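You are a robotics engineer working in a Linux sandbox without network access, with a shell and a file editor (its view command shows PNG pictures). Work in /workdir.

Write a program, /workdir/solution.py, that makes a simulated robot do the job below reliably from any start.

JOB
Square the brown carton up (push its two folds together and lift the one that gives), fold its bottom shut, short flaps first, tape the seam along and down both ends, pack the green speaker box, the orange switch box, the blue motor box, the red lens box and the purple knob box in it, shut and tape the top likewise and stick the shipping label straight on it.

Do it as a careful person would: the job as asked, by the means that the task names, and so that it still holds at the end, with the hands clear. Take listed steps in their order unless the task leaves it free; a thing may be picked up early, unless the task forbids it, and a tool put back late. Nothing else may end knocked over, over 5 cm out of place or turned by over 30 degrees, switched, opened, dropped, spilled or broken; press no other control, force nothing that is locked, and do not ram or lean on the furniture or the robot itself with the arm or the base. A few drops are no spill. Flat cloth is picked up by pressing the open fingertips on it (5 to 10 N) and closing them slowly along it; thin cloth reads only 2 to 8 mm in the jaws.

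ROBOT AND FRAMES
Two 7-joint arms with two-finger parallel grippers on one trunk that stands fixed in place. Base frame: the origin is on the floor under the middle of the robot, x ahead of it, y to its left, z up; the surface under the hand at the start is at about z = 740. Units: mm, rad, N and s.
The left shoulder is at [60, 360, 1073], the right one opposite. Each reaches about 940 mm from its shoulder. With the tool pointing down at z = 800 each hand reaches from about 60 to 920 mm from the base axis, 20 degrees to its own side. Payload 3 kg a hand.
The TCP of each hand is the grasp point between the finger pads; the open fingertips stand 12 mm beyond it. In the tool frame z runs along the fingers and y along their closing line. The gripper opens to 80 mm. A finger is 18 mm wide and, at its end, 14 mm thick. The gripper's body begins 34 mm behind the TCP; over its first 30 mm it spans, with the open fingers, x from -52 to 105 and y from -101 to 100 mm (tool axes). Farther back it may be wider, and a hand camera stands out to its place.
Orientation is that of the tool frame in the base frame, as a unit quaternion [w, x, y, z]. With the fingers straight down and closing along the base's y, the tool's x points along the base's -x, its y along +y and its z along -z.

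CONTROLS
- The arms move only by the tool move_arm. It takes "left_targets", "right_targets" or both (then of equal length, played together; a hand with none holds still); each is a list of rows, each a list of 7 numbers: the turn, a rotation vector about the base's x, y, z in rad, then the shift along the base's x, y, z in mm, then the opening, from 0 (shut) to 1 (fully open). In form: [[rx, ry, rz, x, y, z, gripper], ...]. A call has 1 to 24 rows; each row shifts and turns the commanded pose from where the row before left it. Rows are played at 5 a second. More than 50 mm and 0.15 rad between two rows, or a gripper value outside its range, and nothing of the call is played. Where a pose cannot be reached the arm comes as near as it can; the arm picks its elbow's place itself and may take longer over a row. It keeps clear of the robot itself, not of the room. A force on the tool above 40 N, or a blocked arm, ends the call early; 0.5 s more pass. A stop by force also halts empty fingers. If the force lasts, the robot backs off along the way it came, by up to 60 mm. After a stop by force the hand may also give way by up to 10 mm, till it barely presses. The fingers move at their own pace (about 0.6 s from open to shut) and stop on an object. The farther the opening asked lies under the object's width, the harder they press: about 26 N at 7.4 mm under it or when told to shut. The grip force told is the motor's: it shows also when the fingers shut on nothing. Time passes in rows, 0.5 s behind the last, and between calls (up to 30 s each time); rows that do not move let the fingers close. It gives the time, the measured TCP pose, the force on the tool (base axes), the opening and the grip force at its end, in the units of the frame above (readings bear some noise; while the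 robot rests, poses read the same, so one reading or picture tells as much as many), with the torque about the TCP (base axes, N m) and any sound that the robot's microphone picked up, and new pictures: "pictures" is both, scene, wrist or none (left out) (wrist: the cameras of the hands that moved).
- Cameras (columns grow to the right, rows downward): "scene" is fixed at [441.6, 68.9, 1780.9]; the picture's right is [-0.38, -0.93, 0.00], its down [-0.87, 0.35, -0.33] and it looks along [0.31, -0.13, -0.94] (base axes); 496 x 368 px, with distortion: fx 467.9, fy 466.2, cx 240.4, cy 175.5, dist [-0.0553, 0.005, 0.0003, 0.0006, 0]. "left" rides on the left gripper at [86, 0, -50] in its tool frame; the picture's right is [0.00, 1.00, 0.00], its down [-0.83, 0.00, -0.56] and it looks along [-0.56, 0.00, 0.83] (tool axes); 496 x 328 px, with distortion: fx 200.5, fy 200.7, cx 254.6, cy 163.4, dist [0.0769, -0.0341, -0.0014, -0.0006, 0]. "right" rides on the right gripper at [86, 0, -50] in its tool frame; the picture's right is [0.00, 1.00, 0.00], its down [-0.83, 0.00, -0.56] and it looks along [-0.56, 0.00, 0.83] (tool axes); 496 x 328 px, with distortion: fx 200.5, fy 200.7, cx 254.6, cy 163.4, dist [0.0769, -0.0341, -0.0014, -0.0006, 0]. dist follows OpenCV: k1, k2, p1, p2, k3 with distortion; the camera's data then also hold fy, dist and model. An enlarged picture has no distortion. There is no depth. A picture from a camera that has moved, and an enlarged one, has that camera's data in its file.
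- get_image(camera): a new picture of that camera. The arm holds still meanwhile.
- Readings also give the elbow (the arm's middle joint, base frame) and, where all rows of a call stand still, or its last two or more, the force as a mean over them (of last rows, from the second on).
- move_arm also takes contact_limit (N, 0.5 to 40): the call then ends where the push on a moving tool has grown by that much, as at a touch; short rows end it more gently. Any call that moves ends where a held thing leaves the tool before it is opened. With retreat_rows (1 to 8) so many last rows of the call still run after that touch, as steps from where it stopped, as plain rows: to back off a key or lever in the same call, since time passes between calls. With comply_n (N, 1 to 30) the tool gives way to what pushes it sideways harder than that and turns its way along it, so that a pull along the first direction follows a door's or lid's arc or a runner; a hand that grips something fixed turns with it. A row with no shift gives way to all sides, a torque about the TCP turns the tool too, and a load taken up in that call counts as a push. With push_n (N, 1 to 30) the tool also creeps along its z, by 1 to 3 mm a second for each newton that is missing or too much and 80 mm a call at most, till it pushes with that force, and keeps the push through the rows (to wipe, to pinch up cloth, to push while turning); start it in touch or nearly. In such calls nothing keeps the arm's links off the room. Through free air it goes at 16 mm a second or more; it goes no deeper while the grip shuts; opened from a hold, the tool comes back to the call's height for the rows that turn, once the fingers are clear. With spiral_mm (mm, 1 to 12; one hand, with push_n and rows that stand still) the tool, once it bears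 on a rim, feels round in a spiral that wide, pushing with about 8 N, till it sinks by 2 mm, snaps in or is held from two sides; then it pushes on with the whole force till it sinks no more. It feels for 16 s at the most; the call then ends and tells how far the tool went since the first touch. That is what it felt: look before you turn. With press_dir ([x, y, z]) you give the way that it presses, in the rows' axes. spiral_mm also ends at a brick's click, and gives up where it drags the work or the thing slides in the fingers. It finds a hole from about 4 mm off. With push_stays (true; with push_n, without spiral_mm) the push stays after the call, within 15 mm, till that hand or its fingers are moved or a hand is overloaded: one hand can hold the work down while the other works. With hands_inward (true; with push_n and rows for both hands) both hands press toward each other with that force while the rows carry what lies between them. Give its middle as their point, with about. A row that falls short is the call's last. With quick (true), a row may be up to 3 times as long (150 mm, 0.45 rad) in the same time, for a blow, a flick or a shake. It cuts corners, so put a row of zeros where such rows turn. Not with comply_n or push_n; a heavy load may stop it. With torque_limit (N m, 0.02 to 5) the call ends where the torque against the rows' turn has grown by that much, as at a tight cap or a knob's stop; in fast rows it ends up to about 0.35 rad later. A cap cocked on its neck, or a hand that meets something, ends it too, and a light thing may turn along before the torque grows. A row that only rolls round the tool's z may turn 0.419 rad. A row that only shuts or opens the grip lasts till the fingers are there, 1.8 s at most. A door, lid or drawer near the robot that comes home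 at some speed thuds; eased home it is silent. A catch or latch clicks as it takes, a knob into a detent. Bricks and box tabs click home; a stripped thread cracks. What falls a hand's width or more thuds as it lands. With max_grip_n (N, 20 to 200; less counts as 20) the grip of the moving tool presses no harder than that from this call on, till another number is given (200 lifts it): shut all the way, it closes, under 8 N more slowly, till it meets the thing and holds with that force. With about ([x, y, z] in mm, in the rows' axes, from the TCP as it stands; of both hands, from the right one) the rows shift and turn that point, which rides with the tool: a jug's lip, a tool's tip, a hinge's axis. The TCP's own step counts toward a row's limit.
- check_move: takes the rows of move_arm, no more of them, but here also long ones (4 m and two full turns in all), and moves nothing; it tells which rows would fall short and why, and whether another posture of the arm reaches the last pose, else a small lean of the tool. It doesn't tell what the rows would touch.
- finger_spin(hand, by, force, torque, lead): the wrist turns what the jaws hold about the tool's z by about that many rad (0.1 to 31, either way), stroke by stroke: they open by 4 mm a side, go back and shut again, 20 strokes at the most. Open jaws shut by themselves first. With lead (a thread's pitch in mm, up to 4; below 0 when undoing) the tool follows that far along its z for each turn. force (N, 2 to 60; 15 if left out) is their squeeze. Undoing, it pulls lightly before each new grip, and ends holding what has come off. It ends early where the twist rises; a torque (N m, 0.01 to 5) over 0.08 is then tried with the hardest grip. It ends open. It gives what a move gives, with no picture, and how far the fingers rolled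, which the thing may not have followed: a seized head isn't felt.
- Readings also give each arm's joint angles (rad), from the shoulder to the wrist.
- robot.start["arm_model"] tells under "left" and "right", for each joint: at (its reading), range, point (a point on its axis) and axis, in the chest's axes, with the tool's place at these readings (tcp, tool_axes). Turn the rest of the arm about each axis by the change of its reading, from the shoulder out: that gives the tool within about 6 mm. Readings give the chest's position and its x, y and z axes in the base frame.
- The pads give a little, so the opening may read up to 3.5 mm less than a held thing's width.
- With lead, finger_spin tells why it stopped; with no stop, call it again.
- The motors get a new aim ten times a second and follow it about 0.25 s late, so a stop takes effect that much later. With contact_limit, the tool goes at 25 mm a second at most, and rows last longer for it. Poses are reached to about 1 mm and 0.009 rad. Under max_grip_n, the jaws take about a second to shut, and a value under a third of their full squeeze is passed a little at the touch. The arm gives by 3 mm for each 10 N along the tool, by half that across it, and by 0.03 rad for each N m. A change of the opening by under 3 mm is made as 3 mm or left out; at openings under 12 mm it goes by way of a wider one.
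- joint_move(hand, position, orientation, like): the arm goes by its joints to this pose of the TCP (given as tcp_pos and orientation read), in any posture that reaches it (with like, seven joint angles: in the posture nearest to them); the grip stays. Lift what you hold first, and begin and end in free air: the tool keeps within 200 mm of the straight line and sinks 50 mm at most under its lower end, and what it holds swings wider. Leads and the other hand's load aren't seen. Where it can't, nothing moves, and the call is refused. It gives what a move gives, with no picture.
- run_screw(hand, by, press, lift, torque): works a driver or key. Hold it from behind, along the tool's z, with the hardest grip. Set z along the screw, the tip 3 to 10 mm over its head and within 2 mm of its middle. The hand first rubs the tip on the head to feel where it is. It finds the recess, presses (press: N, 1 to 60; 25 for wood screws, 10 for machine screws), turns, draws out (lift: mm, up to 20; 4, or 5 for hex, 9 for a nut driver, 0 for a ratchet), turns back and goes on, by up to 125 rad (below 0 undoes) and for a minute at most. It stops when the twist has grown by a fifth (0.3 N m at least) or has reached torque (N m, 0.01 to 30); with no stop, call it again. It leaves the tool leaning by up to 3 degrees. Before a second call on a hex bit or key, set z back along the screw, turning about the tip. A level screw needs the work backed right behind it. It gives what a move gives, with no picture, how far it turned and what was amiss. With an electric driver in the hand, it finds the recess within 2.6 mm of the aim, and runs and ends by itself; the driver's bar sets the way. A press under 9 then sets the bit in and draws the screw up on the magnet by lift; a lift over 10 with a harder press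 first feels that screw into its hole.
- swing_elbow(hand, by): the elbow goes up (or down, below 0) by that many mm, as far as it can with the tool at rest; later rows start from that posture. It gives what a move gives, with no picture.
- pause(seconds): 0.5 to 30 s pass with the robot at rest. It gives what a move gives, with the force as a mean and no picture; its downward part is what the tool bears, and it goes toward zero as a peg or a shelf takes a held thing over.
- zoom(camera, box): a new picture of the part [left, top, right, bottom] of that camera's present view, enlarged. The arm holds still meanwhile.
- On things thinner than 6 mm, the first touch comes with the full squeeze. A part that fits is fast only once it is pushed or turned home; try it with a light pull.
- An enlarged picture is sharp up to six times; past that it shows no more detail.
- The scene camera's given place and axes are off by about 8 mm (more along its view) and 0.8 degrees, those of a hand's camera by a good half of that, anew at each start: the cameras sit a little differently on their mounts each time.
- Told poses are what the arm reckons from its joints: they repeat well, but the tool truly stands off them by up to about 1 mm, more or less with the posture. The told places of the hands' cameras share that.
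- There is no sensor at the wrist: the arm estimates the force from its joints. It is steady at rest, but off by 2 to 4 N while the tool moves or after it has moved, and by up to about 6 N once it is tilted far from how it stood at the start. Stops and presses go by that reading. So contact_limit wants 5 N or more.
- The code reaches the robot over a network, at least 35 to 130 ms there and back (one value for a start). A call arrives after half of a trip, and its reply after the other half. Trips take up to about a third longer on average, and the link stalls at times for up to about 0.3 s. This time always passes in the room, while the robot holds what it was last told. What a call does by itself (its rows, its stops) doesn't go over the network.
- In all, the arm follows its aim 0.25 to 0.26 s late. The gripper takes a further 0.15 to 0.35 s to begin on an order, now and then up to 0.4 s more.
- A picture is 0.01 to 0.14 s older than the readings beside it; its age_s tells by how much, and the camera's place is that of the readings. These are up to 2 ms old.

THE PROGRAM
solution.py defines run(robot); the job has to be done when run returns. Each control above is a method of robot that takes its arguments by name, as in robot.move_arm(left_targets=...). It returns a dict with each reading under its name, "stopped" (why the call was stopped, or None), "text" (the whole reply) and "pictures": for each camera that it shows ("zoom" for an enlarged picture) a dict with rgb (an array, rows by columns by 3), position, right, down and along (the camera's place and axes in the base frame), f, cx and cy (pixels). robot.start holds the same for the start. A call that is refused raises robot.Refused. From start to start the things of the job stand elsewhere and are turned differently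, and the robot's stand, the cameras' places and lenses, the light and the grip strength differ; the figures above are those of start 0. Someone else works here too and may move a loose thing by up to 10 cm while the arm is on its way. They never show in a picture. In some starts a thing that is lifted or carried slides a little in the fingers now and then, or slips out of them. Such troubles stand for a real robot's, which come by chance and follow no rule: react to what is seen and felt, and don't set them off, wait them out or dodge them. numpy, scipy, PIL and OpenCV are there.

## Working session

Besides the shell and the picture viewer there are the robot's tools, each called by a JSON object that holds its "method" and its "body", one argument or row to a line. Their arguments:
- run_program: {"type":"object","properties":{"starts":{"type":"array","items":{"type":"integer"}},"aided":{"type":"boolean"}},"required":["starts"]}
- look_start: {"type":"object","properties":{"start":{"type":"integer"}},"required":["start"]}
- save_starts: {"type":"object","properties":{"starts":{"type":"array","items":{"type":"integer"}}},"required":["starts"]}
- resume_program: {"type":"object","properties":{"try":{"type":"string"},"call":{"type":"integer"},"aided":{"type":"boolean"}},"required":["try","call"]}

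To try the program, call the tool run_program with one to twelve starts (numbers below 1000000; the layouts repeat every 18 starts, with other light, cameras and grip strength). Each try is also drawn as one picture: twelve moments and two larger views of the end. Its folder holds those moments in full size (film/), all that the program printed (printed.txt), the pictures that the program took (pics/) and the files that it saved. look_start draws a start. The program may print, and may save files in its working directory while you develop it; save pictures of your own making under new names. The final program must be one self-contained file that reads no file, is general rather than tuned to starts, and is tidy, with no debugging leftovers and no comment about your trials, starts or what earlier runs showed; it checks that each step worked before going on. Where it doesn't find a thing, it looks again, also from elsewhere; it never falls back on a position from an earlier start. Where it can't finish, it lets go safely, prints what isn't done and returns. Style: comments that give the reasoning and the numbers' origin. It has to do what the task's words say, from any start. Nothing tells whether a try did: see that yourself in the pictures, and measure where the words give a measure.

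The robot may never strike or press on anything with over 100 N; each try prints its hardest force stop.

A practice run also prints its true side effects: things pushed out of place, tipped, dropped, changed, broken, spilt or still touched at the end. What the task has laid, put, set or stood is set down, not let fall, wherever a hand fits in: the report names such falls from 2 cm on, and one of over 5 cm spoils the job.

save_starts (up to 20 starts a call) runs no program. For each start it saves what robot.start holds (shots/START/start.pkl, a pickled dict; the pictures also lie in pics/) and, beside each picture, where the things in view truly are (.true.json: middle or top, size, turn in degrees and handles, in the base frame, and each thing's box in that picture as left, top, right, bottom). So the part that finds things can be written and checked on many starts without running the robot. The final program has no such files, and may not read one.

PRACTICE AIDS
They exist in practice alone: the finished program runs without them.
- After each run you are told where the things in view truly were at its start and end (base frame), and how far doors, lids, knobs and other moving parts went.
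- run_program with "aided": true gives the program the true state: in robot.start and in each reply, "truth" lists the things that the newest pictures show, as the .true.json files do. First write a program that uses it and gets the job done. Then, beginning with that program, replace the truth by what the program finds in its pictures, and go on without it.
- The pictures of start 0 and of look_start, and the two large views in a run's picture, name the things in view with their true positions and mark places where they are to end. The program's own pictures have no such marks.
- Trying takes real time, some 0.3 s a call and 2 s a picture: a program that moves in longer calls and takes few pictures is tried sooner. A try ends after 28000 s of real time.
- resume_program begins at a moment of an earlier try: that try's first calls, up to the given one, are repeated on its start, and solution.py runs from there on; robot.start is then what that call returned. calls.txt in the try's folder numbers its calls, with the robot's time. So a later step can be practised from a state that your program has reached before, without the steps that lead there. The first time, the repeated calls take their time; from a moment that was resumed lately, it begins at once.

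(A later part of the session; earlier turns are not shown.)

```bash
cd /workdir; cat src/b_eyes.py
```

```text
# ---------------------------------------------------------------- seeing

CAMERA, CAMERA_LEAN = vec(86, 0, -50), 34.2   # a hand camera's place on the tool, and its lean to the fingers


def looking(target, bearing, tilt, distance):
    """The waypoint from which a hand's camera faces a bearing and sees a point, tilt degrees off plumb."""
    sight = heading(bearing) * sind(tilt) - EZ * cosd(tilt)
    return placed(target - sight * distance, upright(-heading(bearing), CAMERA_LEAN - tilt), CAMERA, 1.0)


class View:
    """One picture of a hand's camera, freed of distortion."""

    def __init__(self, hand, picture):
        self.hand = hand
        self.lens = np.array([[picture["f"], 0, picture["cx"]], [0, picture["fy"], picture["cy"]], [0, 0, 1]])
        self.rgb = cv2.undistort(np.asarray(picture["rgb"]), self.lens, vec(*picture["dist"]))
        self.told = vec(*picture["position"]), np.column_stack([picture[k] for k in ("right", "down", "along")])
        self.place, self.axes = self.told
        # Known pixels: inside the picture and clear of the open fingers in its lowest third.
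        self.known = cv2.erode(self.rgb.any(axis=2).astype(np.uint8), np.ones((5, 5)), borderValue=0) > 0
        for side in (1, -1):
            finger = vec((68, 64), (112, 64), (215, 175), (110, 175), (68, 110)) * (side, 1) + self.lens[:2, 2]
            self.known &= cv2.fillPoly(np.zeros(self.known.shape), [finger.astype(np.int32)], 1) == 0

    def mount(self, error):
        """Allow for how the camera sits on its mount: a shift and a turn, in its own axes."""
        place, axes = self.told
        self.place, self.axes = place + axes @ error[:3], axes @ Rotation.from_rotvec(error[3:]).as_matrix()
        return self

    def project(self, points):
        seen = (points - self.place) @ self.axes @ self.lens.T
        return seen[..., :2] / np.maximum(seen[..., 2:], 1)

    def rays(self, pixels):
        return np.c_[pixels, np.ones(len(pixels))] @ np.linalg.inv(self.lens).T @ self.axes.T

    def on_level(self, pixels, z):
        rays = self.rays(pixels)
        return self.place + rays * (z - self.place[2]) / np.minimum(rays[:, 2:], -0.05)


def calibrate(views):
    """How both cameras sit on their mounts. Two rays to one spot of the room must meet."""
    sift, spots = cv2.SIFT_create(contrastThreshold=0.02), []
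    for view in views:
        keys, looks = sift.detectAndCompute(cv2.cvtColor(view.rgb, cv2.COLOR_RGB2GRAY), view.known.astype(np.uint8))
        spots.append((vec(*[key.pt for key in keys]), looks))
    pairs = []
    for i, j in itertools.combinations(range(len(views)), 2):
        same = np.array([(a.queryIdx, a.trainIdx) for a, b in cv2.BFMatcher().knnMatch(spots[i][1], spots[j][1], k=2)
                         if a.distance < 0.75 * b.distance])
        if len(same) > 5:
            pairs.append((views[i], views[j], spots[i][0][same[:, 0]], spots[j][0][same[:, 1]]))
    # The mounts are good to about 3 mm and 0.3 degrees on each axis: that is the unit of the unknowns.
    spread = np.repeat([3, np.radians(0.3)], 3)

    def misses(errors):
        for view in views:
            view.mount(errors.reshape(2, 6)[HANDS.index(view.hand)] * spread)
        pixels = []
        for one, other, here, there in pairs:
            a, b, base = one.rays(here), other.rays(there), unit(other.place - one.place)
            slope = np.hypot(np.linalg.norm(np.cross(base, a), axis=1), np.linalg.norm(np.cross(base, b), axis=1))
            pixels.append(np.cross(a, b) @ base / slope * one.lens[0, 0])
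        return np.concatenate(pixels)

    errors = np.zeros(12)
    for scale in (2, 1, 0.4):
        weights = 1 / (1 + (misses(errors) / scale) ** 2)
        errors = least_squares(lambda e: np.r_[misses(e) * weights / scale / 2, e], errors).x
    misses(errors)
    return dict(zip(HANDS, errors.reshape(2, 6) * spread))


# Hue (degrees, from and to) and saturation (percent, from and to) of each colour.
COLOURS = {"green": (95, 165, 30, 100), "orange": (12, 26, 58, 100), "blue": (205, 242, 38, 100),
           "red": (-18, 11, 42, 100), "purple": (252, 305, 28, 100), "brown": (20, 42, 32, 100)}


def coloured(view, colour):
    hue, saturation, value = np.moveaxis(cv2.cvtColor(cv2.GaussianBlur(view.rgb, (3, 3), 0.7).astype(np.float32),
                                                      cv2.COLOR_RGB2HSV), 2, 0)
    first, last, least, most = COLOURS[colour]
    return ((hue - first) % 360 < last - first) & (least < saturation * 100) & (saturation * 100 <= most) & (value > 22)


def blobs(mask, smallest=25):
    closed = cv2.morphologyEx(mask.astype(np.uint8), cv2.MORPH_CLOSE, np.ones((3, 3)))
    found = cv2.findContours(closed, cv2.RETR_EXTERNAL, cv2.CHAIN_APPROX_NONE)[0]
    return [blob for blob in found if cv2.contourArea(blob) >= smallest]


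def filled(view, shapes):
    mask = np.zeros(view.known.shape, np.uint8)
    for shape in shapes:
        cv2.fillPoly(mask, [shape], 1)
    return mask


def silhouette(view, corners):
    return filled(view, [cv2.convexHull(view.project(corners).astype(np.int32))]) & view.known


def share_of(mask, view, corners):
    """How much of a convex thing's silhouette the mask covers."""
    inside = silhouette(view, corners)
    return np.sum(inside & mask) / (np.sum(inside) + 1)


def depth_map(mask):
    """For each pixel, how far inside the mask it lies; below zero outside."""
    inside, outside = (cv2.distanceTransform(m, cv2.DIST_L2, cv2.DIST_MASK_PRECISE) for m in (mask, 1 - mask))
    return np.clip(inside.astype(float) - outside + 0.5 - mask, -60, 60)


def sample(image, pixels):
    return map_coordinates(image, [pixels[..., 1], pixels[..., 0]], order=1, mode="nearest")


def outline(view, parts):
    """Points on the outline of a thing made of convex parts, as weights on the parts' corners."""
    pixels = view.project(np.vstack(parts))
    corner, weights, hulls, first = np.eye(len(pixels)), [], [], 0
    for part in parts:
        hull = first + cv2.convexHull(pixels[first:first + len(part)].astype(np.float32), returnPoints=False)[:, 0]
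        hulls.append(np.round(pixels[hull]).astype(np.int32))
        for a, b in zip(hull, np.roll(hull, 1)):
            count = int(min(np.linalg.norm(pixels[a] - pixels[b]), 400) / 3) + 1
            weights += [corner[a] * t + corner[b] * (1 - t) for t in (np.arange(count) + 0.5) / count]
        first += len(part)
    weights = np.array(weights)
    at, whole = view.project(weights @ np.vstack(parts)), filled(view, blobs(filled(view, hulls)))
    return weights[(sample(depth_map(whole), at) < 1.6) & (sample(view.known * 1.0, at) > 0.99)]


def fit(views, masks, shape, guess, scales=(6, 2, 1)):
    """Lay the outline of shape(numbers) on the edge of the masks.
    Gives the numbers, and the share of the outline that lies within 2 pixels of an edge."""
    maps, numbers = [depth_map(mask) for mask in masks], np.r_[guess, 0.0]
    for scale in scales:
        outlines = [outline(view, shape(numbers[:-1])) for view in views]
        if sum(map(len, outlines)) < 15:
            return guess, 0.0

        def misses(trial):
            # The last number takes up the blur, which makes a mask a little too fat or too thin.
            corners = np.vstack(shape(trial[:-1]))
            off = [sample(m, view.project(w @ corners)) - np.tanh(trial[-1]) for view, m, w in zip(views, maps, outlines)]
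            return np.concatenate(off + [(trial - np.r_[guess, 0]) * 0.01])

        found = least_squares(misses, numbers, loss="cauchy", f_scale=scale, max_nfev=25)
        numbers = found.x
    return numbers[:-1], float(np.mean(abs(found.fun[:-len(numbers)]) < 2))


def block(xs, ys, zs):
    return vec(*itertools.product(xs, ys, zs))


def posed(parts, x, y, yaw):
    return [part @ turn(EZ, yaw).T + (x, y, 0) for part in parts]


def best_fit(views, masks, shape, guesses, enough=0.85):
    """The best fit from several first guesses, which are tried until one is good enough."""
    best = None, 0.0
    for guess in guesses:
        best = best_of([best, fit(views, masks, shape, vec(*guess))])
        if best[1] > enough:
            break
    return best


def best_of(fits):
    return max(fits, key=lambda found: found[1], default=(None, 0.0))


def middle_of(view, blob, z):
    moments = cv2.moments(blob)
    return view.on_level(vec((moments["m10"], moments["m01"])) / moments["m00"], z)[0]


class Eyes:
    """Takes pictures with the hands' cameras."""

    def __init__(self, arms):
        self.arms = arms
        self.errors = {hand: np.zeros(6) for hand in HANDS}

    def view(self, hand):
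        picture = self.arms.call("get_image", camera=hand)["pictures"][hand]
        return View(hand, picture).mount(self.errors[hand])

    def survey(self):
        """Look over the whole table with both hands, and calibrate their cameras on the way."""
        def pose(hand, x, y, z, bearing, tilt, distance):
            return looking(vec(x, y * SIDE[hand], z), bearing * SIDE[hand], tilt, distance)

        stops = ((800, 330, 740, 35, 35, 430), (760, 260, 740, 0, 30, 480), (900, 150, 800, 0, 55, 400),
                 (820, 60, 740, -40, 35, 430), (760, 40, 740, -80, 30, 400))
        for hand in reversed(HANDS):
            self.arms.posture(hand, *pose(hand, *stops[0])[:2], (0.15, 0.25, 0.05, 1.8, 0, 1.05, 0.8))
        views = []
        for stop in stops:
            self.arms.move(**both(pose, stop))
            views += [self.view(hand) for hand in HANDS]
        self.errors = calibrate(views)
        return views

    def overview(self, point, bearing, tilt):
        """Raise the hands and look at a point from its left and its right."""
        self.arms.home(*HANDS)
        self.arms.move(**{hand: [looking(point, -bearing * SIDE[hand], tilt, 400)] for hand in HANDS}, may_stop=True)
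        return [self.view(hand) for hand in HANDS]

    def search(self, hand, finder, near, name, good=0.8):
        """Look toward a place, from one side after another, until the finder is sure.
        Every view is well off plumb: from straight above, the lamps' glare washes out colours."""
        best = None, 0.0
        for twist, tilt, distance in ((0, 36, 330), (-35, 36, 330), (30, 45, 360), (-10, 30, 520)):
            bearing = bearing_of(near - SHOULDER[hand]) + twist * SIDE[hand]
            self.arms.rise(hand, 960, 1.0)
            self.arms.posture(hand, *looking(near, bearing, tilt, distance)[:2], HOME_JOINTS, may_stop=True)
            view = self.view(hand)
            best = best_of([best, finder(view)]); say(self.arms, 'search', name, best)
            if best[1] > good:
                break
            if best[1] > 0.3:
                near = level(best[0], near[2])
        if best[1] < 0.5:
            raise Trouble("the %s is not to be seen" % name)
        return best[0], view
```

```bash
cd /workdir; cat src/c_carton.py
```

```text
# ---------------------------------------------------------------- the carton: its shape, and finding it

# The carton's measures. Its hinges lie on the inner faces; heights count from the walls' middle.
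HALF_LONG, HALF_WIDE, BOARD = 110.0, 75.0, 3.5
SHORT_HINGE, LONG_HINGE, FLAP = 46.0, 50.5, 76.0
SHUT_END, OPEN_END = LONG_HINGE + BOARD, LONG_HINGE + FLAP
# The seam points 115 degrees to the left during the work: with the seam square to the robot,
# the right wrist would pass through its straight posture as it tapes.
SEAM = 115.0
STANDING, SHUT = (0, 0, 0, 0), (90, 90, 90, 90)   # flap angles: left, right, far, near


class Carton:
    """The standing carton's own frame: along the seam to the left, across it to the far side, and up."""

    def __init__(self, centre, seam, foot, flaps=SHUT):
        self.centre, self.seam, self.foot, self.flaps = level(centre), seam, foot, flaps
        self.along, self.far = heading(seam), heading(seam - 90)

    def at(self, along, far, up):
        """foot is how far the lower end stands out from the walls' middle."""
        return self.centre + self.along * along + self.far * far + EZ * (TABLE + self.foot + up)

    def short_flap(self, hand):
        """Hinge and outward direction of the upper short flap on that hand's side."""
        return self.at(HALF_LONG * SIDE[hand], 0, SHORT_HINGE), self.along * SIDE[hand]

    def long_flap(self, hand):
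        """The same for the long flap that the hand works: the far one is the left hand's."""
        return self.at(0, HALF_WIDE * SIDE[hand], LONG_HINGE), self.far * SIDE[hand]

    def parts(self):
        body = vec(*[self.at(*corner) for corner in block((-HALF_LONG - BOARD, HALF_LONG + BOARD),
                                                          (-HALF_WIDE - BOARD, HALF_WIDE + BOARD), (-self.foot, LONG_HINGE))])
        hinges = [self.short_flap(hand) + (HALF_WIDE,) for hand in HANDS] + [self.long_flap(hand) + (HALF_LONG,) for hand in HANDS]
        return [body] + [vec(*[on_flap(hinge, out, angle, radius, off) + np.cross(EZ, out) * side
                               for radius, off, side in block((0, FLAP), (0, BOARD), (3 - half, half - 3))])
                         for (hinge, out, half), angle in zip(hinges, self.flaps)]


def on_flap(hinge, out, angle, radius, off):
    """A point that far from the hinge and off the inner face of a flap. Angle 0 stands, 90 is shut."""
    return hinge + (EZ * cosd(angle) - out * sind(angle)) * radius + (out * cosd(angle) + EZ * sind(angle)) * off


def find_card(views, shape, guess):
    """Fit a shape of the carton (x, y, turn, ...) to the brown in the views, also if it was moved."""
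    def on_table(point):
        return 450 < point[0] < 1000 and abs(point[1]) < 450

    guesses, masks, middle = [guess], [], np.vstack(shape(guess)).mean(axis=0)
    for view in views:
        large = [blob for blob in blobs(coloured(view, "brown"), 1500) if on_table(middle_of(view, blob, middle[2]))]
        masks.append(filled(view, large))
        if large:
            shift = middle_of(view, max(large, key=cv2.contourArea), middle[2]) - middle
            guesses += [np.r_[guess[:3] + vec(*shift[:2], twist), guess[3:]] for twist in (0, 25, -25)]
    found, share = best_fit(views, masks, shape, guesses, 0.7)
    return (found, share) if share and on_table(found) else (guess, 0.0)


def flat_shape(numbers):
    """The flat carton about the middle of the long wall that lies on the table; its x points to the right."""
    return posed([block((-107, 107), (-OPEN_END, OPEN_END), (TABLE, TABLE + 4)),
                  block((-107, 257), (5 - OPEN_END, OPEN_END - 5), (TABLE + 4, TABLE + 7)),
                  block((43, 257), (-OPEN_END, OPEN_END), (TABLE + 9, TABLE + 12.5))], *numbers)


def lying_shape(far_end):
    """The carton on a long wall, an open end toward the robot; the last number is its lean to the left."""
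    def shape(numbers):
        tube = block((-OPEN_END + 2, far_end), (-HALF_LONG - BOARD, HALF_LONG + BOARD), (-HALF_WIDE - BOARD, HALF_WIDE + BOARD))
        tube = tube @ vec(EX, EY, EY * sind(numbers[3]) + EZ * cosd(numbers[3]))
        return posed([tube + EZ * (TABLE - tube[:, 2].min())], *numbers[:3])
    return shape


def standing_shape(foot):
    """The standing carton: x, y, the seam's bearing and the angles of the four upper flaps."""
    return lambda numbers: Carton(numbers, numbers[2], foot, np.clip(numbers[3:], -110, 95)).parts()


# ---------------------------------------------------------------- the carton: handling it

FLAT_PLACE = vec(665, 55, -90)   # x, y and turn at which both arms have room to square the carton up


def slide_flat(arms, flat):
    """Press on the flat carton's walls with both hands and slide it to its place."""
    def pose(hand, part, up):
        x, y, yaw = flat + (FLAT_PLACE - flat) * part
        point = vec(x, y, TABLE + 2 * BOARD + up) + heading(yaw) * (75 - 145 * SIDE[hand])
        return placed(point, upright(heading(yaw - 90), -14), vec(5, 0, 12), 0)

    arms.move(**both(pose, (0, 140), (0, 15)))
    arms.move(**both(pose, (0, -3)), step=6); say(arms, 'pressed')
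    arms.move(**both(pose, *[(part, -3) for part in np.linspace(0, 1, 18)]), step=15); say(arms, 'slid')
    arms.move(**both(pose, (1, 15), (1, 140)))


def square_up(arms, flat):
    """Push the two folds together, lift the right one and bend the walls on past square."""
    right = heading(flat[2])
    ahead = np.cross(EZ, right)
    down = upright(-ahead)

    def at(u, up):
        return level(flat, TABLE + up) + right * u

    def stopper(inward, up=1.8, swing=0, lean=2):
        # The corner of the shut left fingertips, on the left fold.
        axes = turn(ahead, -lean) @ turn(EZ, -swing) @ down
        return placed(at(inward - HALF_LONG, up) + ahead * 9, axes, vec(-9, -14, 12), 0)

    def lifter(angle, shift=0, less=0, squeeze=0):
        # The edge of the shut right fingertips, on the arc of the fold that rises.
        fold = (2 * HALF_WIDE - less) * vec(cosd(angle), sind(angle))
        fold -= unit(fold + (2 * HALF_LONG, 0)) * squeeze
        return placed(at(HALF_LONG + shift + fold[0], 4.5 + fold[1]), turn(ahead, 10) @ down, vec(0, 14, 12), 0)

    def press(*stops):
        # Each hand is aimed squeeze mm into the card: 2 N for each.
        arms.move(left=[stopper(squeeze, swing=swing, lean=2 * (swing == 0)) for _, squeeze, swing in stops],
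                  right=[lifter(angle, squeeze=squeeze) for angle, squeeze, _ in stops])

    arms.move(left=[stopper(-20, 100), stopper(-8, 7), stopper(-2)],
              right=[(lifter(2, 30)[0] + EZ * 90, lifter(2)[1], 0), lifter(4, 8), lifter(2, 2)])
    press((2, 7, 0), (2, 7, 0))
    press(*[(angle, 9, 0) for angle in (3, 4, 6, 8, 11, 14, 17, 20, 24)]); say(arms, 'sq24', peeked(arms))
    press((24, 3.5, 0), (24, 3.5, 0))
    # The left hand's body would meet the rising wall: it turns its narrow side to it, later leans away.
    press(*[(24, 3.5, swing) for swing in np.linspace(7.5, 90, 12)])
    press(*[(angle, 3, 90) for angle in range(28, 49, 4)]); say(arms, 'sq48', peeked(arms))

    def raised(hand, angle, more=0):
        shift = np.interp(angle, (48, 52, 72), (0, 50, 140))
        if hand == "right":
            return lifter(angle, shift, np.interp(angle, (48, 70), (3, 1)) + more)
        lean = max(0, angle - 49)
        up = max(2.3 + 20 * sind(lean), 106 * sind(lean) - 61 * cosd(lean) + 5)   # the camera clears the table
        inward = shift + 220 - np.sqrt(220 ** 2 - up ** 2) + np.interp(angle, (48, 90), (2.5, -1.5))
        return stopper(inward, up, 90, lean)

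    arms.move(**both(raised, *[(angle,) for angle in (49, 50, 51, *range(52, 85, 4))]), step=15); say(arms, 'sq84', peeked(arms))
    arms.move(**both(raised, (88, 2), (92, 2), (95, 2), (95, 4), (95, 4)), step=15); say(arms, 'sq95', peeked(arms))
    point = arms.aim["left"][0]
    arms.one("left", *[(point - right * away + EZ * up, None)
                       for away, up in ((4, -2), (8, -3), (8, -3), (15, 5), (60, 70), (120, 220))])
    # The creases spring back by about 48 degrees, so the walls go on to 135.
    arms.one("right", *[raised("right", angle, 3) for angle in np.linspace(98, 135, 12)]); say(arms, 'sq135', peeked(arms))
    arms.rest(20)
    arms.one("right", *[raised("right", angle, 1 if angle > 100 else -1) for angle in np.linspace(132, 75, 18)])
    arms.shift("right", right * 30 + EZ * 150)


def pinch_card(arms):
    arms.set_grip("left", 0); say(arms, 'pinched', arms.width('left'))
    if not 1.5 < arms.width("left") < 2 * BOARD:
        raise Trouble("the fingers missed the flap")


def stand_up(arms, lying, foot, spot):
    """Pinch the upper flap of the lying carton, swing it upright and set it on the spot."""
    middle, yaw = level(lying), lying[2]
    pinch = vec(-(OPEN_END - 13), HALF_WIDE * sind(lying[3]), HALF_WIDE + BOARD / 2)

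    def pose(angle, lift, grip, back=0):
        frame = turn(EZ, yaw + (SEAM - 90 - yaw) * angle / 90) @ turn(EY, angle)
        height = foot * sind(angle) + (HALF_WIDE + BOARD) * cosd(angle) + lift
        centre = middle + (spot - middle) * angle / 90 + EZ * (TABLE + height)
        return centre + frame @ (pinch - EX * back), tool(frame[:, 0], frame[:, 1]), grip

    point, axes, _ = pose(0, 0, 0.5, 50)
    arms.one("left", (point + EZ * 130, turn(axes[:, 0], 45) @ axes, 0.5), (point, axes), pose(0, 0, 0.5))
    pinch_card(arms)
    arms.one("left", pose(0, 10, 0), *[pose(angle, 20, 0) for angle in range(6, 91, 6)])
    arms.one("left", pose(90, 0, 0), step=5); say(arms, 'stood', arms.width('left'))
    arms.set_grip("left", 0.3)
    arms.one("left", pose(90, 90, 0.3))


def carry_by_flap(arms, carton, spot):
    """Take the open carton by its upright far flap and set it on the spot."""
    def pose(part, lift, grip):
        moved = Carton(carton.centre + (spot - carton.centre) * part, carton.seam + (SEAM - carton.seam) * part, carton.foot)
        return moved.at(0, HALF_WIDE + BOARD / 2, OPEN_END - 13 + lift), upright(moved.along), grip

    arms.one("left", pose(0, 100, 0.6), pose(0, 0, 0.6))
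    pinch_card(arms)
    arms.one("left", pose(0, 10, 0), pose(1, 10, 0), pose(1, 0, 0), step=10, swing=0.06)
    arms.set_grip("left", 0.3)
    arms.one("left", pose(1, 90, 0.3))


def turn_carton(arms, carton, first, last, spot):
    """Take the shut carton between the open fingertips of both hands, turn it and bring it to the spot.
    first and last are the bearings of the line between the hands."""
    half = HALF_LONG if abs(wrap(first - carton.seam, 180)) < 45 else HALF_WIDE

    def pose(hand, part, gap, height):
        out = heading(first + (last - first) * part) * SIDE[hand]
        point = carton.at(0, 0, SHUT_END + height) + (spot - carton.centre) * part + out * (half + BOARD + gap)
        return placed(point, upright(out, -6), vec(-9, 0, 8), 0.9)

    arms.move(**both(pose, (0, 30, 60), (0, 30, -20)))
    arms.move(**both(pose, (0, -2, -20)), step=8)
    arms.move(**both(pose, *[(part, -2, -20) for part in np.linspace(0, 1, int(abs(last - first) / 6) + 3)]), step=15)
    arms.move(**both(pose, (1, 10, -20)), step=6)
    arms.move(**both(pose, (1, 30, 60)))
    return Carton(spot, carton.seam + last - first, carton.foot)


def tip_over(arms, carton):
    """Lay the carton, which stands on its top flaps with the seam across, on its far side."""
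    def pose(hand, angle, gap, back=0):
        out, ahead = carton.along * SIDE[hand], turn(carton.along, angle) @ carton.far
        height = OPEN_END * cosd(angle) + (HALF_WIDE + BOARD) * sind(angle) + 14 * min(1, 5 * sind(2 * angle))
        middle = carton.centre + carton.far * angle / 3 + EZ * (TABLE + height)
        point = middle + out * (HALF_LONG + BOARD + gap) - ahead * (HALF_WIDE - 18 + back)
        return placed(point, tool(ahead * cosd(6) - out * sind(6), out), vec(-9, 0, 8), 0.75)

    def above(hand, pitch, far, up):
        axes = tool(turn(carton.along, pitch) @ carton.far, carton.along * SIDE[hand])
        return carton.at(175 * SIDE[hand], far, up), axes, 0.75

    arms.move(**both(above, (90, -50, 135), (45, -70, 95), (0, -80, 35)))
    arms.move(**both(pose, (0, 30)))
    arms.move(**both(pose, (0, -3)), step=8)
    arms.move(**both(pose, *[(angle, -3) for angle in (3, 6, *range(12, 85, 6), 87, 90)])); say(arms, 'tipped')
    arms.move(**both(pose, (90, 10)), step=6)
    arms.move(**both(pose, (90, 30, 100)))


def spread_flaps(arms, carton):
    """Bend the top flaps out, opposite ones together so that the light carton stays."""
    def pose(hand, pair, angle, up=0, inside=False):
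        hinge, out = carton.long_flap(hand) if pair else carton.short_flap(hand)
        pitch = np.interp(angle, (-90, 0), (10, -10) if hand == "left" else (-15, -20)) * pair
        # The fingers go in clear of the flap's tip, which may lean inward; at the long flaps the hands have little room.
        lean = np.clip(carton.flaps[2 * pair + HANDS.index(hand)] - 3, 0, 10 if pair else 25)
        gap = inside * ((6 if pair else 10) + FLAP * sind(lean))
        return placed(on_flap(hinge, out, angle, 56, -6) + EZ * up - out * gap, upright(out, pitch), vec(5, 0, 8), 0)

    for pair, most in ((0, -108), (1, -95)):
        arms.move(**both(pose, (pair, 0, 60, True), (pair, 0, 0, True), *[(pair, angle) for angle in np.linspace(0, most, 12)]))
        arms.rest(4)
        arms.move(**both(pose, *[(pair, angle) for angle in np.linspace(most, -35, 8)], (pair, -35, 70)))


def rising(angle):
    """The way (angle, up, away) of a fingertip that raises a flap from its angle to upright."""
    first = min(angle - 6, -12)
    return [(first, 90, 16), (first, 0, 16), *[(angle,) for angle in np.arange(first, -3, 10)]]


def fold_short_flaps(arms, carton, deepest):
    """Fold both short flaps in past shut and let the creases set. The inner finger of each open hand does it."""
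    def pose(hand, angle, up=0, away=0):
        hinge, out = carton.short_flap(hand)
        if angle < 0:
            point = on_flap(hinge, out, angle, FLAP, 0) + out * 2 - EZ * 17
        else:
            point = on_flap(hinge, out, angle, max(44, 58 - angle / 2), 2) - EZ * 14 * min(0, cosd(angle))
        return placed(point + EZ * up + out * away, upright(carton.far * SIDE[hand], 10), vec(0, 54, 12), 1.0)

    arms.move(**both(pose, *rising(min(carton.flaps[:2])), *[(angle,) for angle in np.linspace(0, deepest, 12)]))
    arms.rest(12); say(arms, 'shorts', peeked(arms))
    arms.move(**both(pose, (110,), (90,), (70,), (50,), (50, 70)))


def fold_long_flaps(arms, carton, empty):
    """Fold the long flaps over the short ones."""
    def hold_shorts(up):
        return placed(carton.at(0, -42, SHORT_HINGE + up), upright(-carton.far, -4), vec(0, 0, 12), 1.0)

    def pose(hand, angle, up=0, away=0):
        hinge, out = carton.long_flap(hand)
        if angle < 0:
            point = on_flap(hinge, out, angle, FLAP, 0) + out * 6 - EZ * 15
        else:
            point = on_flap(hinge, out, angle, max(52, 60 - angle / 3), 6)
        pitch = np.interp(angle, (-70, 0, 64), (8, -5, -35) if hand == "left" else (0, -5, -35))
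        aside = 65 if hand == "left" and not empty else 35
        return placed(point + EZ * up + out * away + carton.along * aside, upright(out, pitch), vec(-5, 0, 8), 0)

    far, near = rising(carton.flaps[2]), rising(carton.flaps[3])
    if empty:
        arms.move(**both(pose, *rising(min(carton.flaps[2:]))))
        lead = np.interp(range(0, 73, 9), (0, 36, 72), (0, 36, 80))
    else:
        arms.move(left=[pose("left", *far[0])], right=[hold_shorts(95)])
        arms.one("right", hold_shorts(45), hold_shorts(-2), step=12); say(arms, 'hold', peeked(arms))
        arms.one("left", *[pose("left", *stop) for stop in far[1:]], *[pose("left", angle) for angle in range(0, 65, 8)])
        arms.one("right", hold_shorts(95), *[pose("right", *stop) for stop in near]); say(arms, 'near', peeked(arms))
        lead = np.interp(range(0, 73, 9), (54, 72), (64, 80))
    arms.move(left=[pose("left", angle) for angle in lead], right=[pose("right", angle) for angle in range(0, 73, 9)])
    arms.move(left=[pose("left", 84)], right=[pose("right", 86)], step=3)
    arms.rest(10); say(arms, 'longs', peeked(arms))
    arms.move(**both(pose, (70,), (50,), (30,), (30, 60, 20)))


def on_seam(carton, up):
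    """The left fingertips on both long flaps at the seam's left end, with the hand out of the gun's way."""
    axes = tool(-carton.along * cosd(40) - EZ * sind(40), EZ)
    return placed(carton.at(85, 0, SHUT_END + up), axes, vec(-9, 0, 10), 0.75)


def hold_seam(arms, carton):
    arms.home("left")
    arms.one("left", on_seam(carton, 160), on_seam(carton, 60))
    arms.one("left", on_seam(carton, -3), step=8); say(arms, 'held', peeked(arms))


def release_seam(arms, carton):
    arms.one("left", on_seam(carton, 20), step=6)
    arms.one("left", on_seam(carton, 150))
```

```bash
cd /workdir; cat src/d_tape.py
```

```text
# ---------------------------------------------------------------- the tape gun

# The gun lies on its side plate. In its own frame x runs from the handle's middle to the head,
# y toward the roll's side and z away from the plate.
GUN_GRASP, GUN_BUTT, GUN_ROLL, GUN_ROLLER = vec(45, 0, 0), vec(-42, 0, 0), vec(130, 25, 0), vec(234, -35, 0)
ROLL_RADIUS, ROLLER_RADIUS = 55.0, 12.5
GUN_LEVEL = TABLE + 29
# The hand leans 26 degrees toward the gun's head: so its body rests on the handle and the gun cannot pivot.
GUN_HOLD = upright(EX, 26)


def disc(centre, radius, heights):
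    return vec(*[centre + heading(angle) * radius + EZ * z for angle in range(0, 360, 20) for z in heights])


HANDLE, HUB, ROLL = block((-58, 69), (-8.5, 8.5), (-16, 16)), disc(GUN_ROLL, 34, (24,)), disc(GUN_ROLL, ROLL_RADIUS, (-24, 24))


def gun_frame(yaw, dip=0, roll=0):
    """The gun's axes: turned to a bearing, its head dipped, and rolled so that its roll goes down."""
    return turn(EZ, yaw) @ turn(EY, dip) @ turn(EX, -roll)


def gun_shape(numbers):
    """The red parts of the lying gun: its handle, and the hub of its roll."""
    return posed([HANDLE + EZ * GUN_LEVEL, HUB + EZ * GUN_LEVEL], *numbers)


def find_gun(view):
    red = blobs(coloured(view, "red"), 60)
    middles = [middle_of(view, blob, GUN_LEVEL + 15) for blob in red]
    guesses = [(*handle[:2], bearing_of(hub - handle) - bearing_of(GUN_ROLL))
               for handle, hub in itertools.permutations(middles, 2) if 90 < np.linalg.norm(hub - handle) < 170]
    return best_fit([view], [filled(view, red)], gun_shape, guesses)


def carrying(point, *angles):
    return point, gun_frame(*angles) @ GUN_HOLD


def gun_grasp(gun, up=0, twist=0):
    return carrying(level(gun, GUN_LEVEL + up) + heading(gun[2]) * GUN_GRASP[0], gun[2] + twist)


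def within_reach(gun):
    """The wrist cannot turn the camera nearer than 16 degrees to straight away from the shoulder.
    Where the gun points further right, the closing jaws swing it by what is missing."""
    grasp = gun_grasp(gun)[0]
    yaw = max(gun[2], bearing_of(grasp - SHOULDER["right"]) + 16)
    return np.r_[(grasp - heading(yaw) * GUN_GRASP[0])[:2], yaw]


def turn_elbow_in(arms):
    """Only in this posture does the right wrist's range span both the gun's place and the seam."""
    arms.home("right")
    arms.one("right", carrying(vec(680, -400, 1050), 100))
    arms.posture("right", *carrying(vec(680, -400, 1050), 60), (1.3, 0.8, -1.45, 2.0, 1.1, 1.3, 0.95))


def take_gun(arms, eyes, gun):
    """Look at the gun once more from above it and grasp it. Gives its place as it lies in the jaws."""
    turn_elbow_in(arms)
    arms.one("right", gun_grasp(within_reach(gun), 220, 12) + (1.0,))
    gun, share = find_gun(eyes.view("right")); say(arms, 'gun', gun, share, gun_truth(), J(arms, 'right'))
    if share < 0.6:
        raise Trouble("the tape gun is not where it was")
    gun = within_reach(gun)
    arms.one("right", gun_grasp(gun, 120, 8) + (0.6,), gun_grasp(gun, 35))
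    if not arms.one("right", gun_grasp(gun), step=5, contact_limit=20, may_stop=True) \
            and arms.position("right")[2] > GUN_LEVEL + 4:
        raise Trouble("the fingers came down on the tape gun")
    arms.set_grip("right", 0); say(arms, 'gun gripped', arms.width('right'), J(arms, 'right'))
    if not 17 < arms.width("right") < 28:
        raise Trouble("the fingers missed the tape gun's handle")
    arms.shift("right", EZ * 35, step=10)
    return gun


def carry_gun(arms, *way):
    arms.one("right", *way, step=30, swing=0.1)


def low_way(gun, carton):
    """The grasp point and yaw of the gun on its way from its place to the carton, which it travels low:
    back from beside the label's feeder, then round to the carton's right end."""
    place, (x, y, _) = level(gun) + heading(gun[2]) * GUN_GRASP[0], carton.centre
    return [(place, gun[2]), (vec(x - 35, place[1], 0), 20), (vec(x + 20, y - 425, 0), 60), (vec(x + 40, y - 375, 0), 100)]


def carried_low(gun, carton):
    return [carrying(level(point, GUN_LEVEL + 35), yaw) for point, yaw in low_way(gun, carton)]


def roll_way(carton):
    """There, over free table, it is rolled on edge; it rises just enough for the roll and the hand."""
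    return [carrying(carton.centre + (10, -380, 850), 108, 10, 45), carrying(carton.centre + (25, -365, 900), SEAM, 30, 90)]


def lay_gun_down(arms, gun, carton):
    carry_gun(arms, *carried_low(gun, carton)[::-1])
    arms.one("right", gun_grasp(gun, 1), step=5, contact_limit=15, may_stop=True)
    arms.set_grip("right", 0.6)
    arms.one("right", gun_grasp(gun, 60), gun_grasp(gun, 220, 15))


def lay_strip(arms, eyes, gun, carton):
    """Bring the gun to the carton, tape the right end and the seam to beyond its middle, and come away."""
    def roller(point, dip):
        frame = gun_frame(carton.seam, dip, 90)
        return point - frame @ (GUN_ROLLER - GUN_GRASP), frame @ GUN_HOLD

    def wall(depth, gap):
        return roller(carton.at(-(HALF_LONG + BOARD + ROLLER_RADIUS + gap), 0, SHUT_END - depth + gap * 0.4), 37)

    def seam(along, gap):
        return roller(carton.at(along, 0, SHUT_END + ROLLER_RADIUS + gap), 70)

    def check_grip():
        # The hand's camera sees the hub from 60 mm away: a slide of 3 mm changes a tenth of it.
        now = coloured(eyes.view("right"), "red"); say(arms, 'in hand %.2f' % (np.sum(now & grasped) / np.sum(now | grasped)), piv(arms))
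        if np.sum(now & grasped) < 0.8 * np.sum(now | grasped):
            raise Trouble("the tape gun has slid in the fingers")

    def press(pose, where, first, normal):
        # Edge in until the tape is heard to come off the roll, or the card pushes back firmly.
        arms.one("right", pose(where, first + 4), step=8)
        free = arms.force("right") @ normal
        for gap in np.arange(first, -17, -1.5):
            arms.sounds = ""
            arms.one("right", pose(where, gap), step=3)
            if "rip" in arms.sounds or arms.force("right") @ normal - free > 10:
                break
        say(arms, 'press %d %.1f' % (where, gap), free)
        return gap

    grasped = coloured(eyes.view("right"), "red")
    carry_gun(arms, *carried_low(gun, carton), *roll_way(carton))
    way_back = roll_way(carton)[::-1]
    try:
        check_grip()
        carry_gun(arms, wall(48, 20))
        gap = 2
        for depth in (48, 30, 10):
            gap = press(wall, depth, gap + 3, -carton.along)
            arms.one("right", wall(depth, gap + 10), step=5)
        check_grip()
        arms.one("right", wall(-15, gap + 10), step=10)
        way_back = [seam(-150, 100), wall(-40, 50)] + way_back
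        arms.one("right", seam(-104, 7), step=10, swing=0.06)
        gap = press(seam, -104, 2, EZ)
        for along in range(-84, 17, 20):
            arms.one("right", seam(along, gap - 2), step=7); say(arms, along)
        arms.one("right", seam(along, 100), step=20); say(arms, 'lifted', piv(arms))
    finally:
        if arms.holds("right", 15):
            arms.shift("right", EZ * 15)
            carry_gun(arms, *way_back)


# ---------------------------------------------------------------- a tape gun that has fallen

# The ways in which the gun can rest: the height of its handle's middle, its dip and its roll.
# On its plate, plate up, on roll and butt, on roll and roller, on butt and roller.
GUN_RESTS = (GUN_LEVEL, 0, 0), (GUN_LEVEL, 0, 180), (TABLE + 32, -20, 90), (TABLE + 168, 48, 90), (TABLE + 27, -8, -90)


def find_fallen_gun(views):
    """The middle of the gun's handle and its yaw, dip and roll, from its red handle and its roll."""
    reds = [filled(view, blobs(coloured(view, "red"), 60)) for view in views]
    masks = [filled(view, blobs(red | coloured(view, "brown"), 60)) for view, red in zip(views, reds)]

    def shape(numbers):
        return [part @ gun_frame(*numbers[3:]).T + numbers[:3] for part in (HANDLE, ROLL)]

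    def cover(numbers):
        # How much of the handle is red and of the roll brown. The plate may hide the roll: it counts less.
        handle, roll = shape(numbers)
        return np.mean([0.7 * share_of(red, view, handle) + 0.3 * share_of(mask, view, roll)
                        for view, red, mask in zip(views, reds, masks)])

    guesses = []
    for view, red in zip(views, reds):
        for blob, (z, dip, roll) in itertools.product(blobs(red), GUN_RESTS):
            (x, y), sides, yaw = cv2.minAreaRect(view.on_level(blob[:, 0], z)[:, :2].astype(np.float32))
            if 450 < x < 1050 and -900 < y < 50 and 60 < max(sides) < 200:
                guesses += [vec(x, y, z, yaw + 90 * (sides[1] > sides[0]) + back, dip, roll) for back in (0, 180)]
    fits = [fit(views, masks, shape, guess) for guess in sorted(guesses, key=cover)[-6:]]
    return best_of([(numbers, share * cover(numbers)) for numbers, share in fits if TABLE < numbers[2] < TABLE + 250])


def over_gun(arms, point, camera):
    """Bring the open right hand, fingers down, over a point, with the camera toward a bearing from 90 to 380."""
    arms.home("right")
    first, last = arms.aim["right"][0], vec(min(point[0], 800), point[1], 970)
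    arms.one("right", *[(first + (last - first) * part, upright(heading(180 + (camera - 180) * part)), 1.0) for part in (0.5, 1)])


def close_on_gun(arms, point, axes, grip, least, most):
    arms.one("right", (point - axes[:, 2] * 70, axes, grip), (point - axes[:, 2] * 40, axes))
    arms.one("right", (point, axes), step=5, contact_limit=12)
    arms.set_grip("right", 0); say(arms, 'fallen gun gripped', arms.width('right'))
    if not least < arms.width("right") < most:
        raise Trouble("the fingers missed the fallen tape gun")


def retake_gun(arms, fallen, carton):
    """Take the gun that stands with its handle up just as it is held for taping, and carry it back from the carton."""
    point, axes = carrying(fallen[:3] + gun_frame(*fallen[3:]) @ GUN_GRASP, *fallen[3:])
    turn_elbow_in(arms)
    arms.one("right", (level(point - axes[:, 2] * 80, 1070), axes, 0.6))
    close_on_gun(arms, point, axes, 0.6, 17, 28)
    arms.shift("right", EZ * 25, step=10)
    carry_gun(arms, *roll_way(carton)[::-1])


def topple_gun(arms, fallen, place):
    """Take the gun that stands on edge by the top of its roll, carry it to a free place,
    lean it far over toward its plate and let it sink onto that."""
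    yaw, dip, _ = fallen[3:]
    frame = gun_frame(*fallen[3:])
    centre, axle = fallen[:3] + frame @ GUN_ROLL, frame[:, 2]
    edge = unit(np.cross(axle, EZ))
    camera = 170 + (bearing_of(edge) - 170) % 180
    # The gun that stands on its roll leaves room for the hand and its camera only between handle and roller.
    slant = dip - np.clip(dip, -25 if cosd(camera - yaw) < 0 else 10, 15) if frame[2, 1] < 0 else 0
    slanting = turn(heading(yaw + 90), slant)
    axes = slanting @ tool(np.cross(axle, edge), heading(camera))
    grasp = centre - axes[:, 2] * 35 - axle * 2
    over_gun(arms, grasp - axes[:, 2] * 120, camera)
    close_on_gun(arms, grasp, axes, 1.0, 42, 62)
    twist = np.clip(wrap(35 - yaw), 180 - camera, 370 - camera)

    def pose(part, lean, up):
        # Leaning by 48 degrees, the hand's body is still 20 mm over the table and the roll's middle 57 mm.
        new = turn(EZ, twist * part) @ turn(edge, lean - np.degrees(np.arcsin(axle[2]))) @ slanting.T
        return level(centre + (place - centre) * part, TABLE + 57 + up) + new @ (grasp - centre), new @ axes

    arms.shift("right", EZ * 25, step=10)
    carry_gun(arms, *[pose(part, 0, 35) for part in (0, 0.25, 0.5, 0.75, 1)], pose(1, 48, 25))
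    arms.one("right", pose(1, 48, 1), step=5, contact_limit=10, may_stop=True)
    arms.set_grip("right", 1.0)
    arms.shift("right", arms.aim["right"][1][:, 2] * -70, step=8)


def slide_gun(arms, fallen, way, label):
    """Pinch the top of the lying gun's handle and slide it along a way of (grasp point, yaw),
    as far as the wrist turns. So high a pinch keeps the hand's body above the label."""
    frame = gun_frame(*fallen[3:])
    yaw = (fallen[3] + 60) % 360 - 60
    butt_side = 180 * (yaw < 195)

    def clear_of_label(along):
        return min(np.linalg.norm(level(fallen[:3] + frame[:, 0] * along - label)), 110)

    along = max((40, 15, -10, -35), key=clear_of_label)
    point = fallen[:3] + frame[:, 0] * along + EZ * 17
    over_gun(arms, point, yaw + butt_side)
    close_on_gun(arms, point, upright(heading(yaw + butt_side)), 0.6, 14, 38)
    # The gun first comes back from the feeder and the carton, and then turns.
    way = [(point, aim) for point, aim in way if aim < yaw + 25 and aim + butt_side > 95] or way[-1:]
    way.insert(0, (way[0][0], yaw))
    arms.one("right", *[(level(point, GUN_LEVEL + 17) + heading(aim) * (along - GUN_GRASP[0]), upright(heading(aim + butt_side)))
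                        for point, aim in way], step=12, swing=0.06)
    arms.set_grip("right", 0.6)


def turn_gun(arms, fallen, place):
    """Lift the gun that lies plate up by its butt, so that it swings down between the fingers,
    and lay it down on its plate with its head at a place."""
    yaw, last_yaw, length = fallen[3], 20, GUN_ROLLER[0] + ROLLER_RADIUS - GUN_BUTT[0]
    butt = level(fallen[:3] + heading(yaw) * GUN_BUTT[0], GUN_LEVEL - 4)
    head = butt + heading(yaw) * length

    def pose(part, angle, lean=0, up=0):
        # The hand goes on an arc about the head; the angle is the gun's from plumb.
        ahead = heading(yaw + (last_yaw - yaw) * part)
        point = level(head + (place - head) * part, TABLE + 29 * sind(angle) + length * cosd(angle) + up) - ahead * length * sind(angle)
        return point, turn(np.cross(ahead, EZ), lean) @ upright(heading(yaw + (last_yaw + 180 - yaw) * part))

    over_gun(arms, butt, yaw)
    close_on_gun(arms, butt, upright(heading(yaw)), 0.6, 14, 30)
    carry_gun(arms, *[pose(0, angle) for angle in range(80, 29, -10)], *[pose(part, 20, 0, 45) for part in (0, 0.25, 0.5, 0.75, 1)]); say(arms, 'hangs', hang(arms))
    # Leaning the hand tips the gun past plumb, against the friction of the pads.
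    carry_gun(arms, pose(1, 20, 50, 45)); say(arms, 'leans', hang(arms))
    carry_gun(arms, *[pose(1, angle, np.interp(angle, (45, 80), (50, 0))) for angle in range(20, 91, 5)]); say(arms, 'laid', hang(arms))
    arms.set_grip("right", 0.6)


def bare_spots(views, carton):
    """How many spots of the seam's right half and of the right end show tape in none of the views.
    Tape is a deeper orange than the card on both sides of it, unless the lamps glare on it."""
    def contrast(view, along, up):
        red, _, blue = np.moveaxis(cv2.blur(view.rgb.astype(np.float32), (3, 3)), 2, 0)
        tape, card = (np.median(sample((red - blue) / (red + blue + 1), view.project(vec(*[carton.at(along, far, up) for far in fars]))))
                      for fars in ((-12, -8, 8, 12), (-55, -45, 45, 55)))
        return tape - card

    on_top = [max(contrast(view, along, SHUT_END) for view in views) for along in range(-100, 11, 10)]
    on_end = [max(contrast(view, -HALF_LONG - BOARD, SHUT_END - depth) for view in views if view.hand == "right") for depth in (12, 26, 40)]
    note_contrast(vec(*on_top, *on_end))
    return sum(found < 0.06 for found in on_top + on_end)
```

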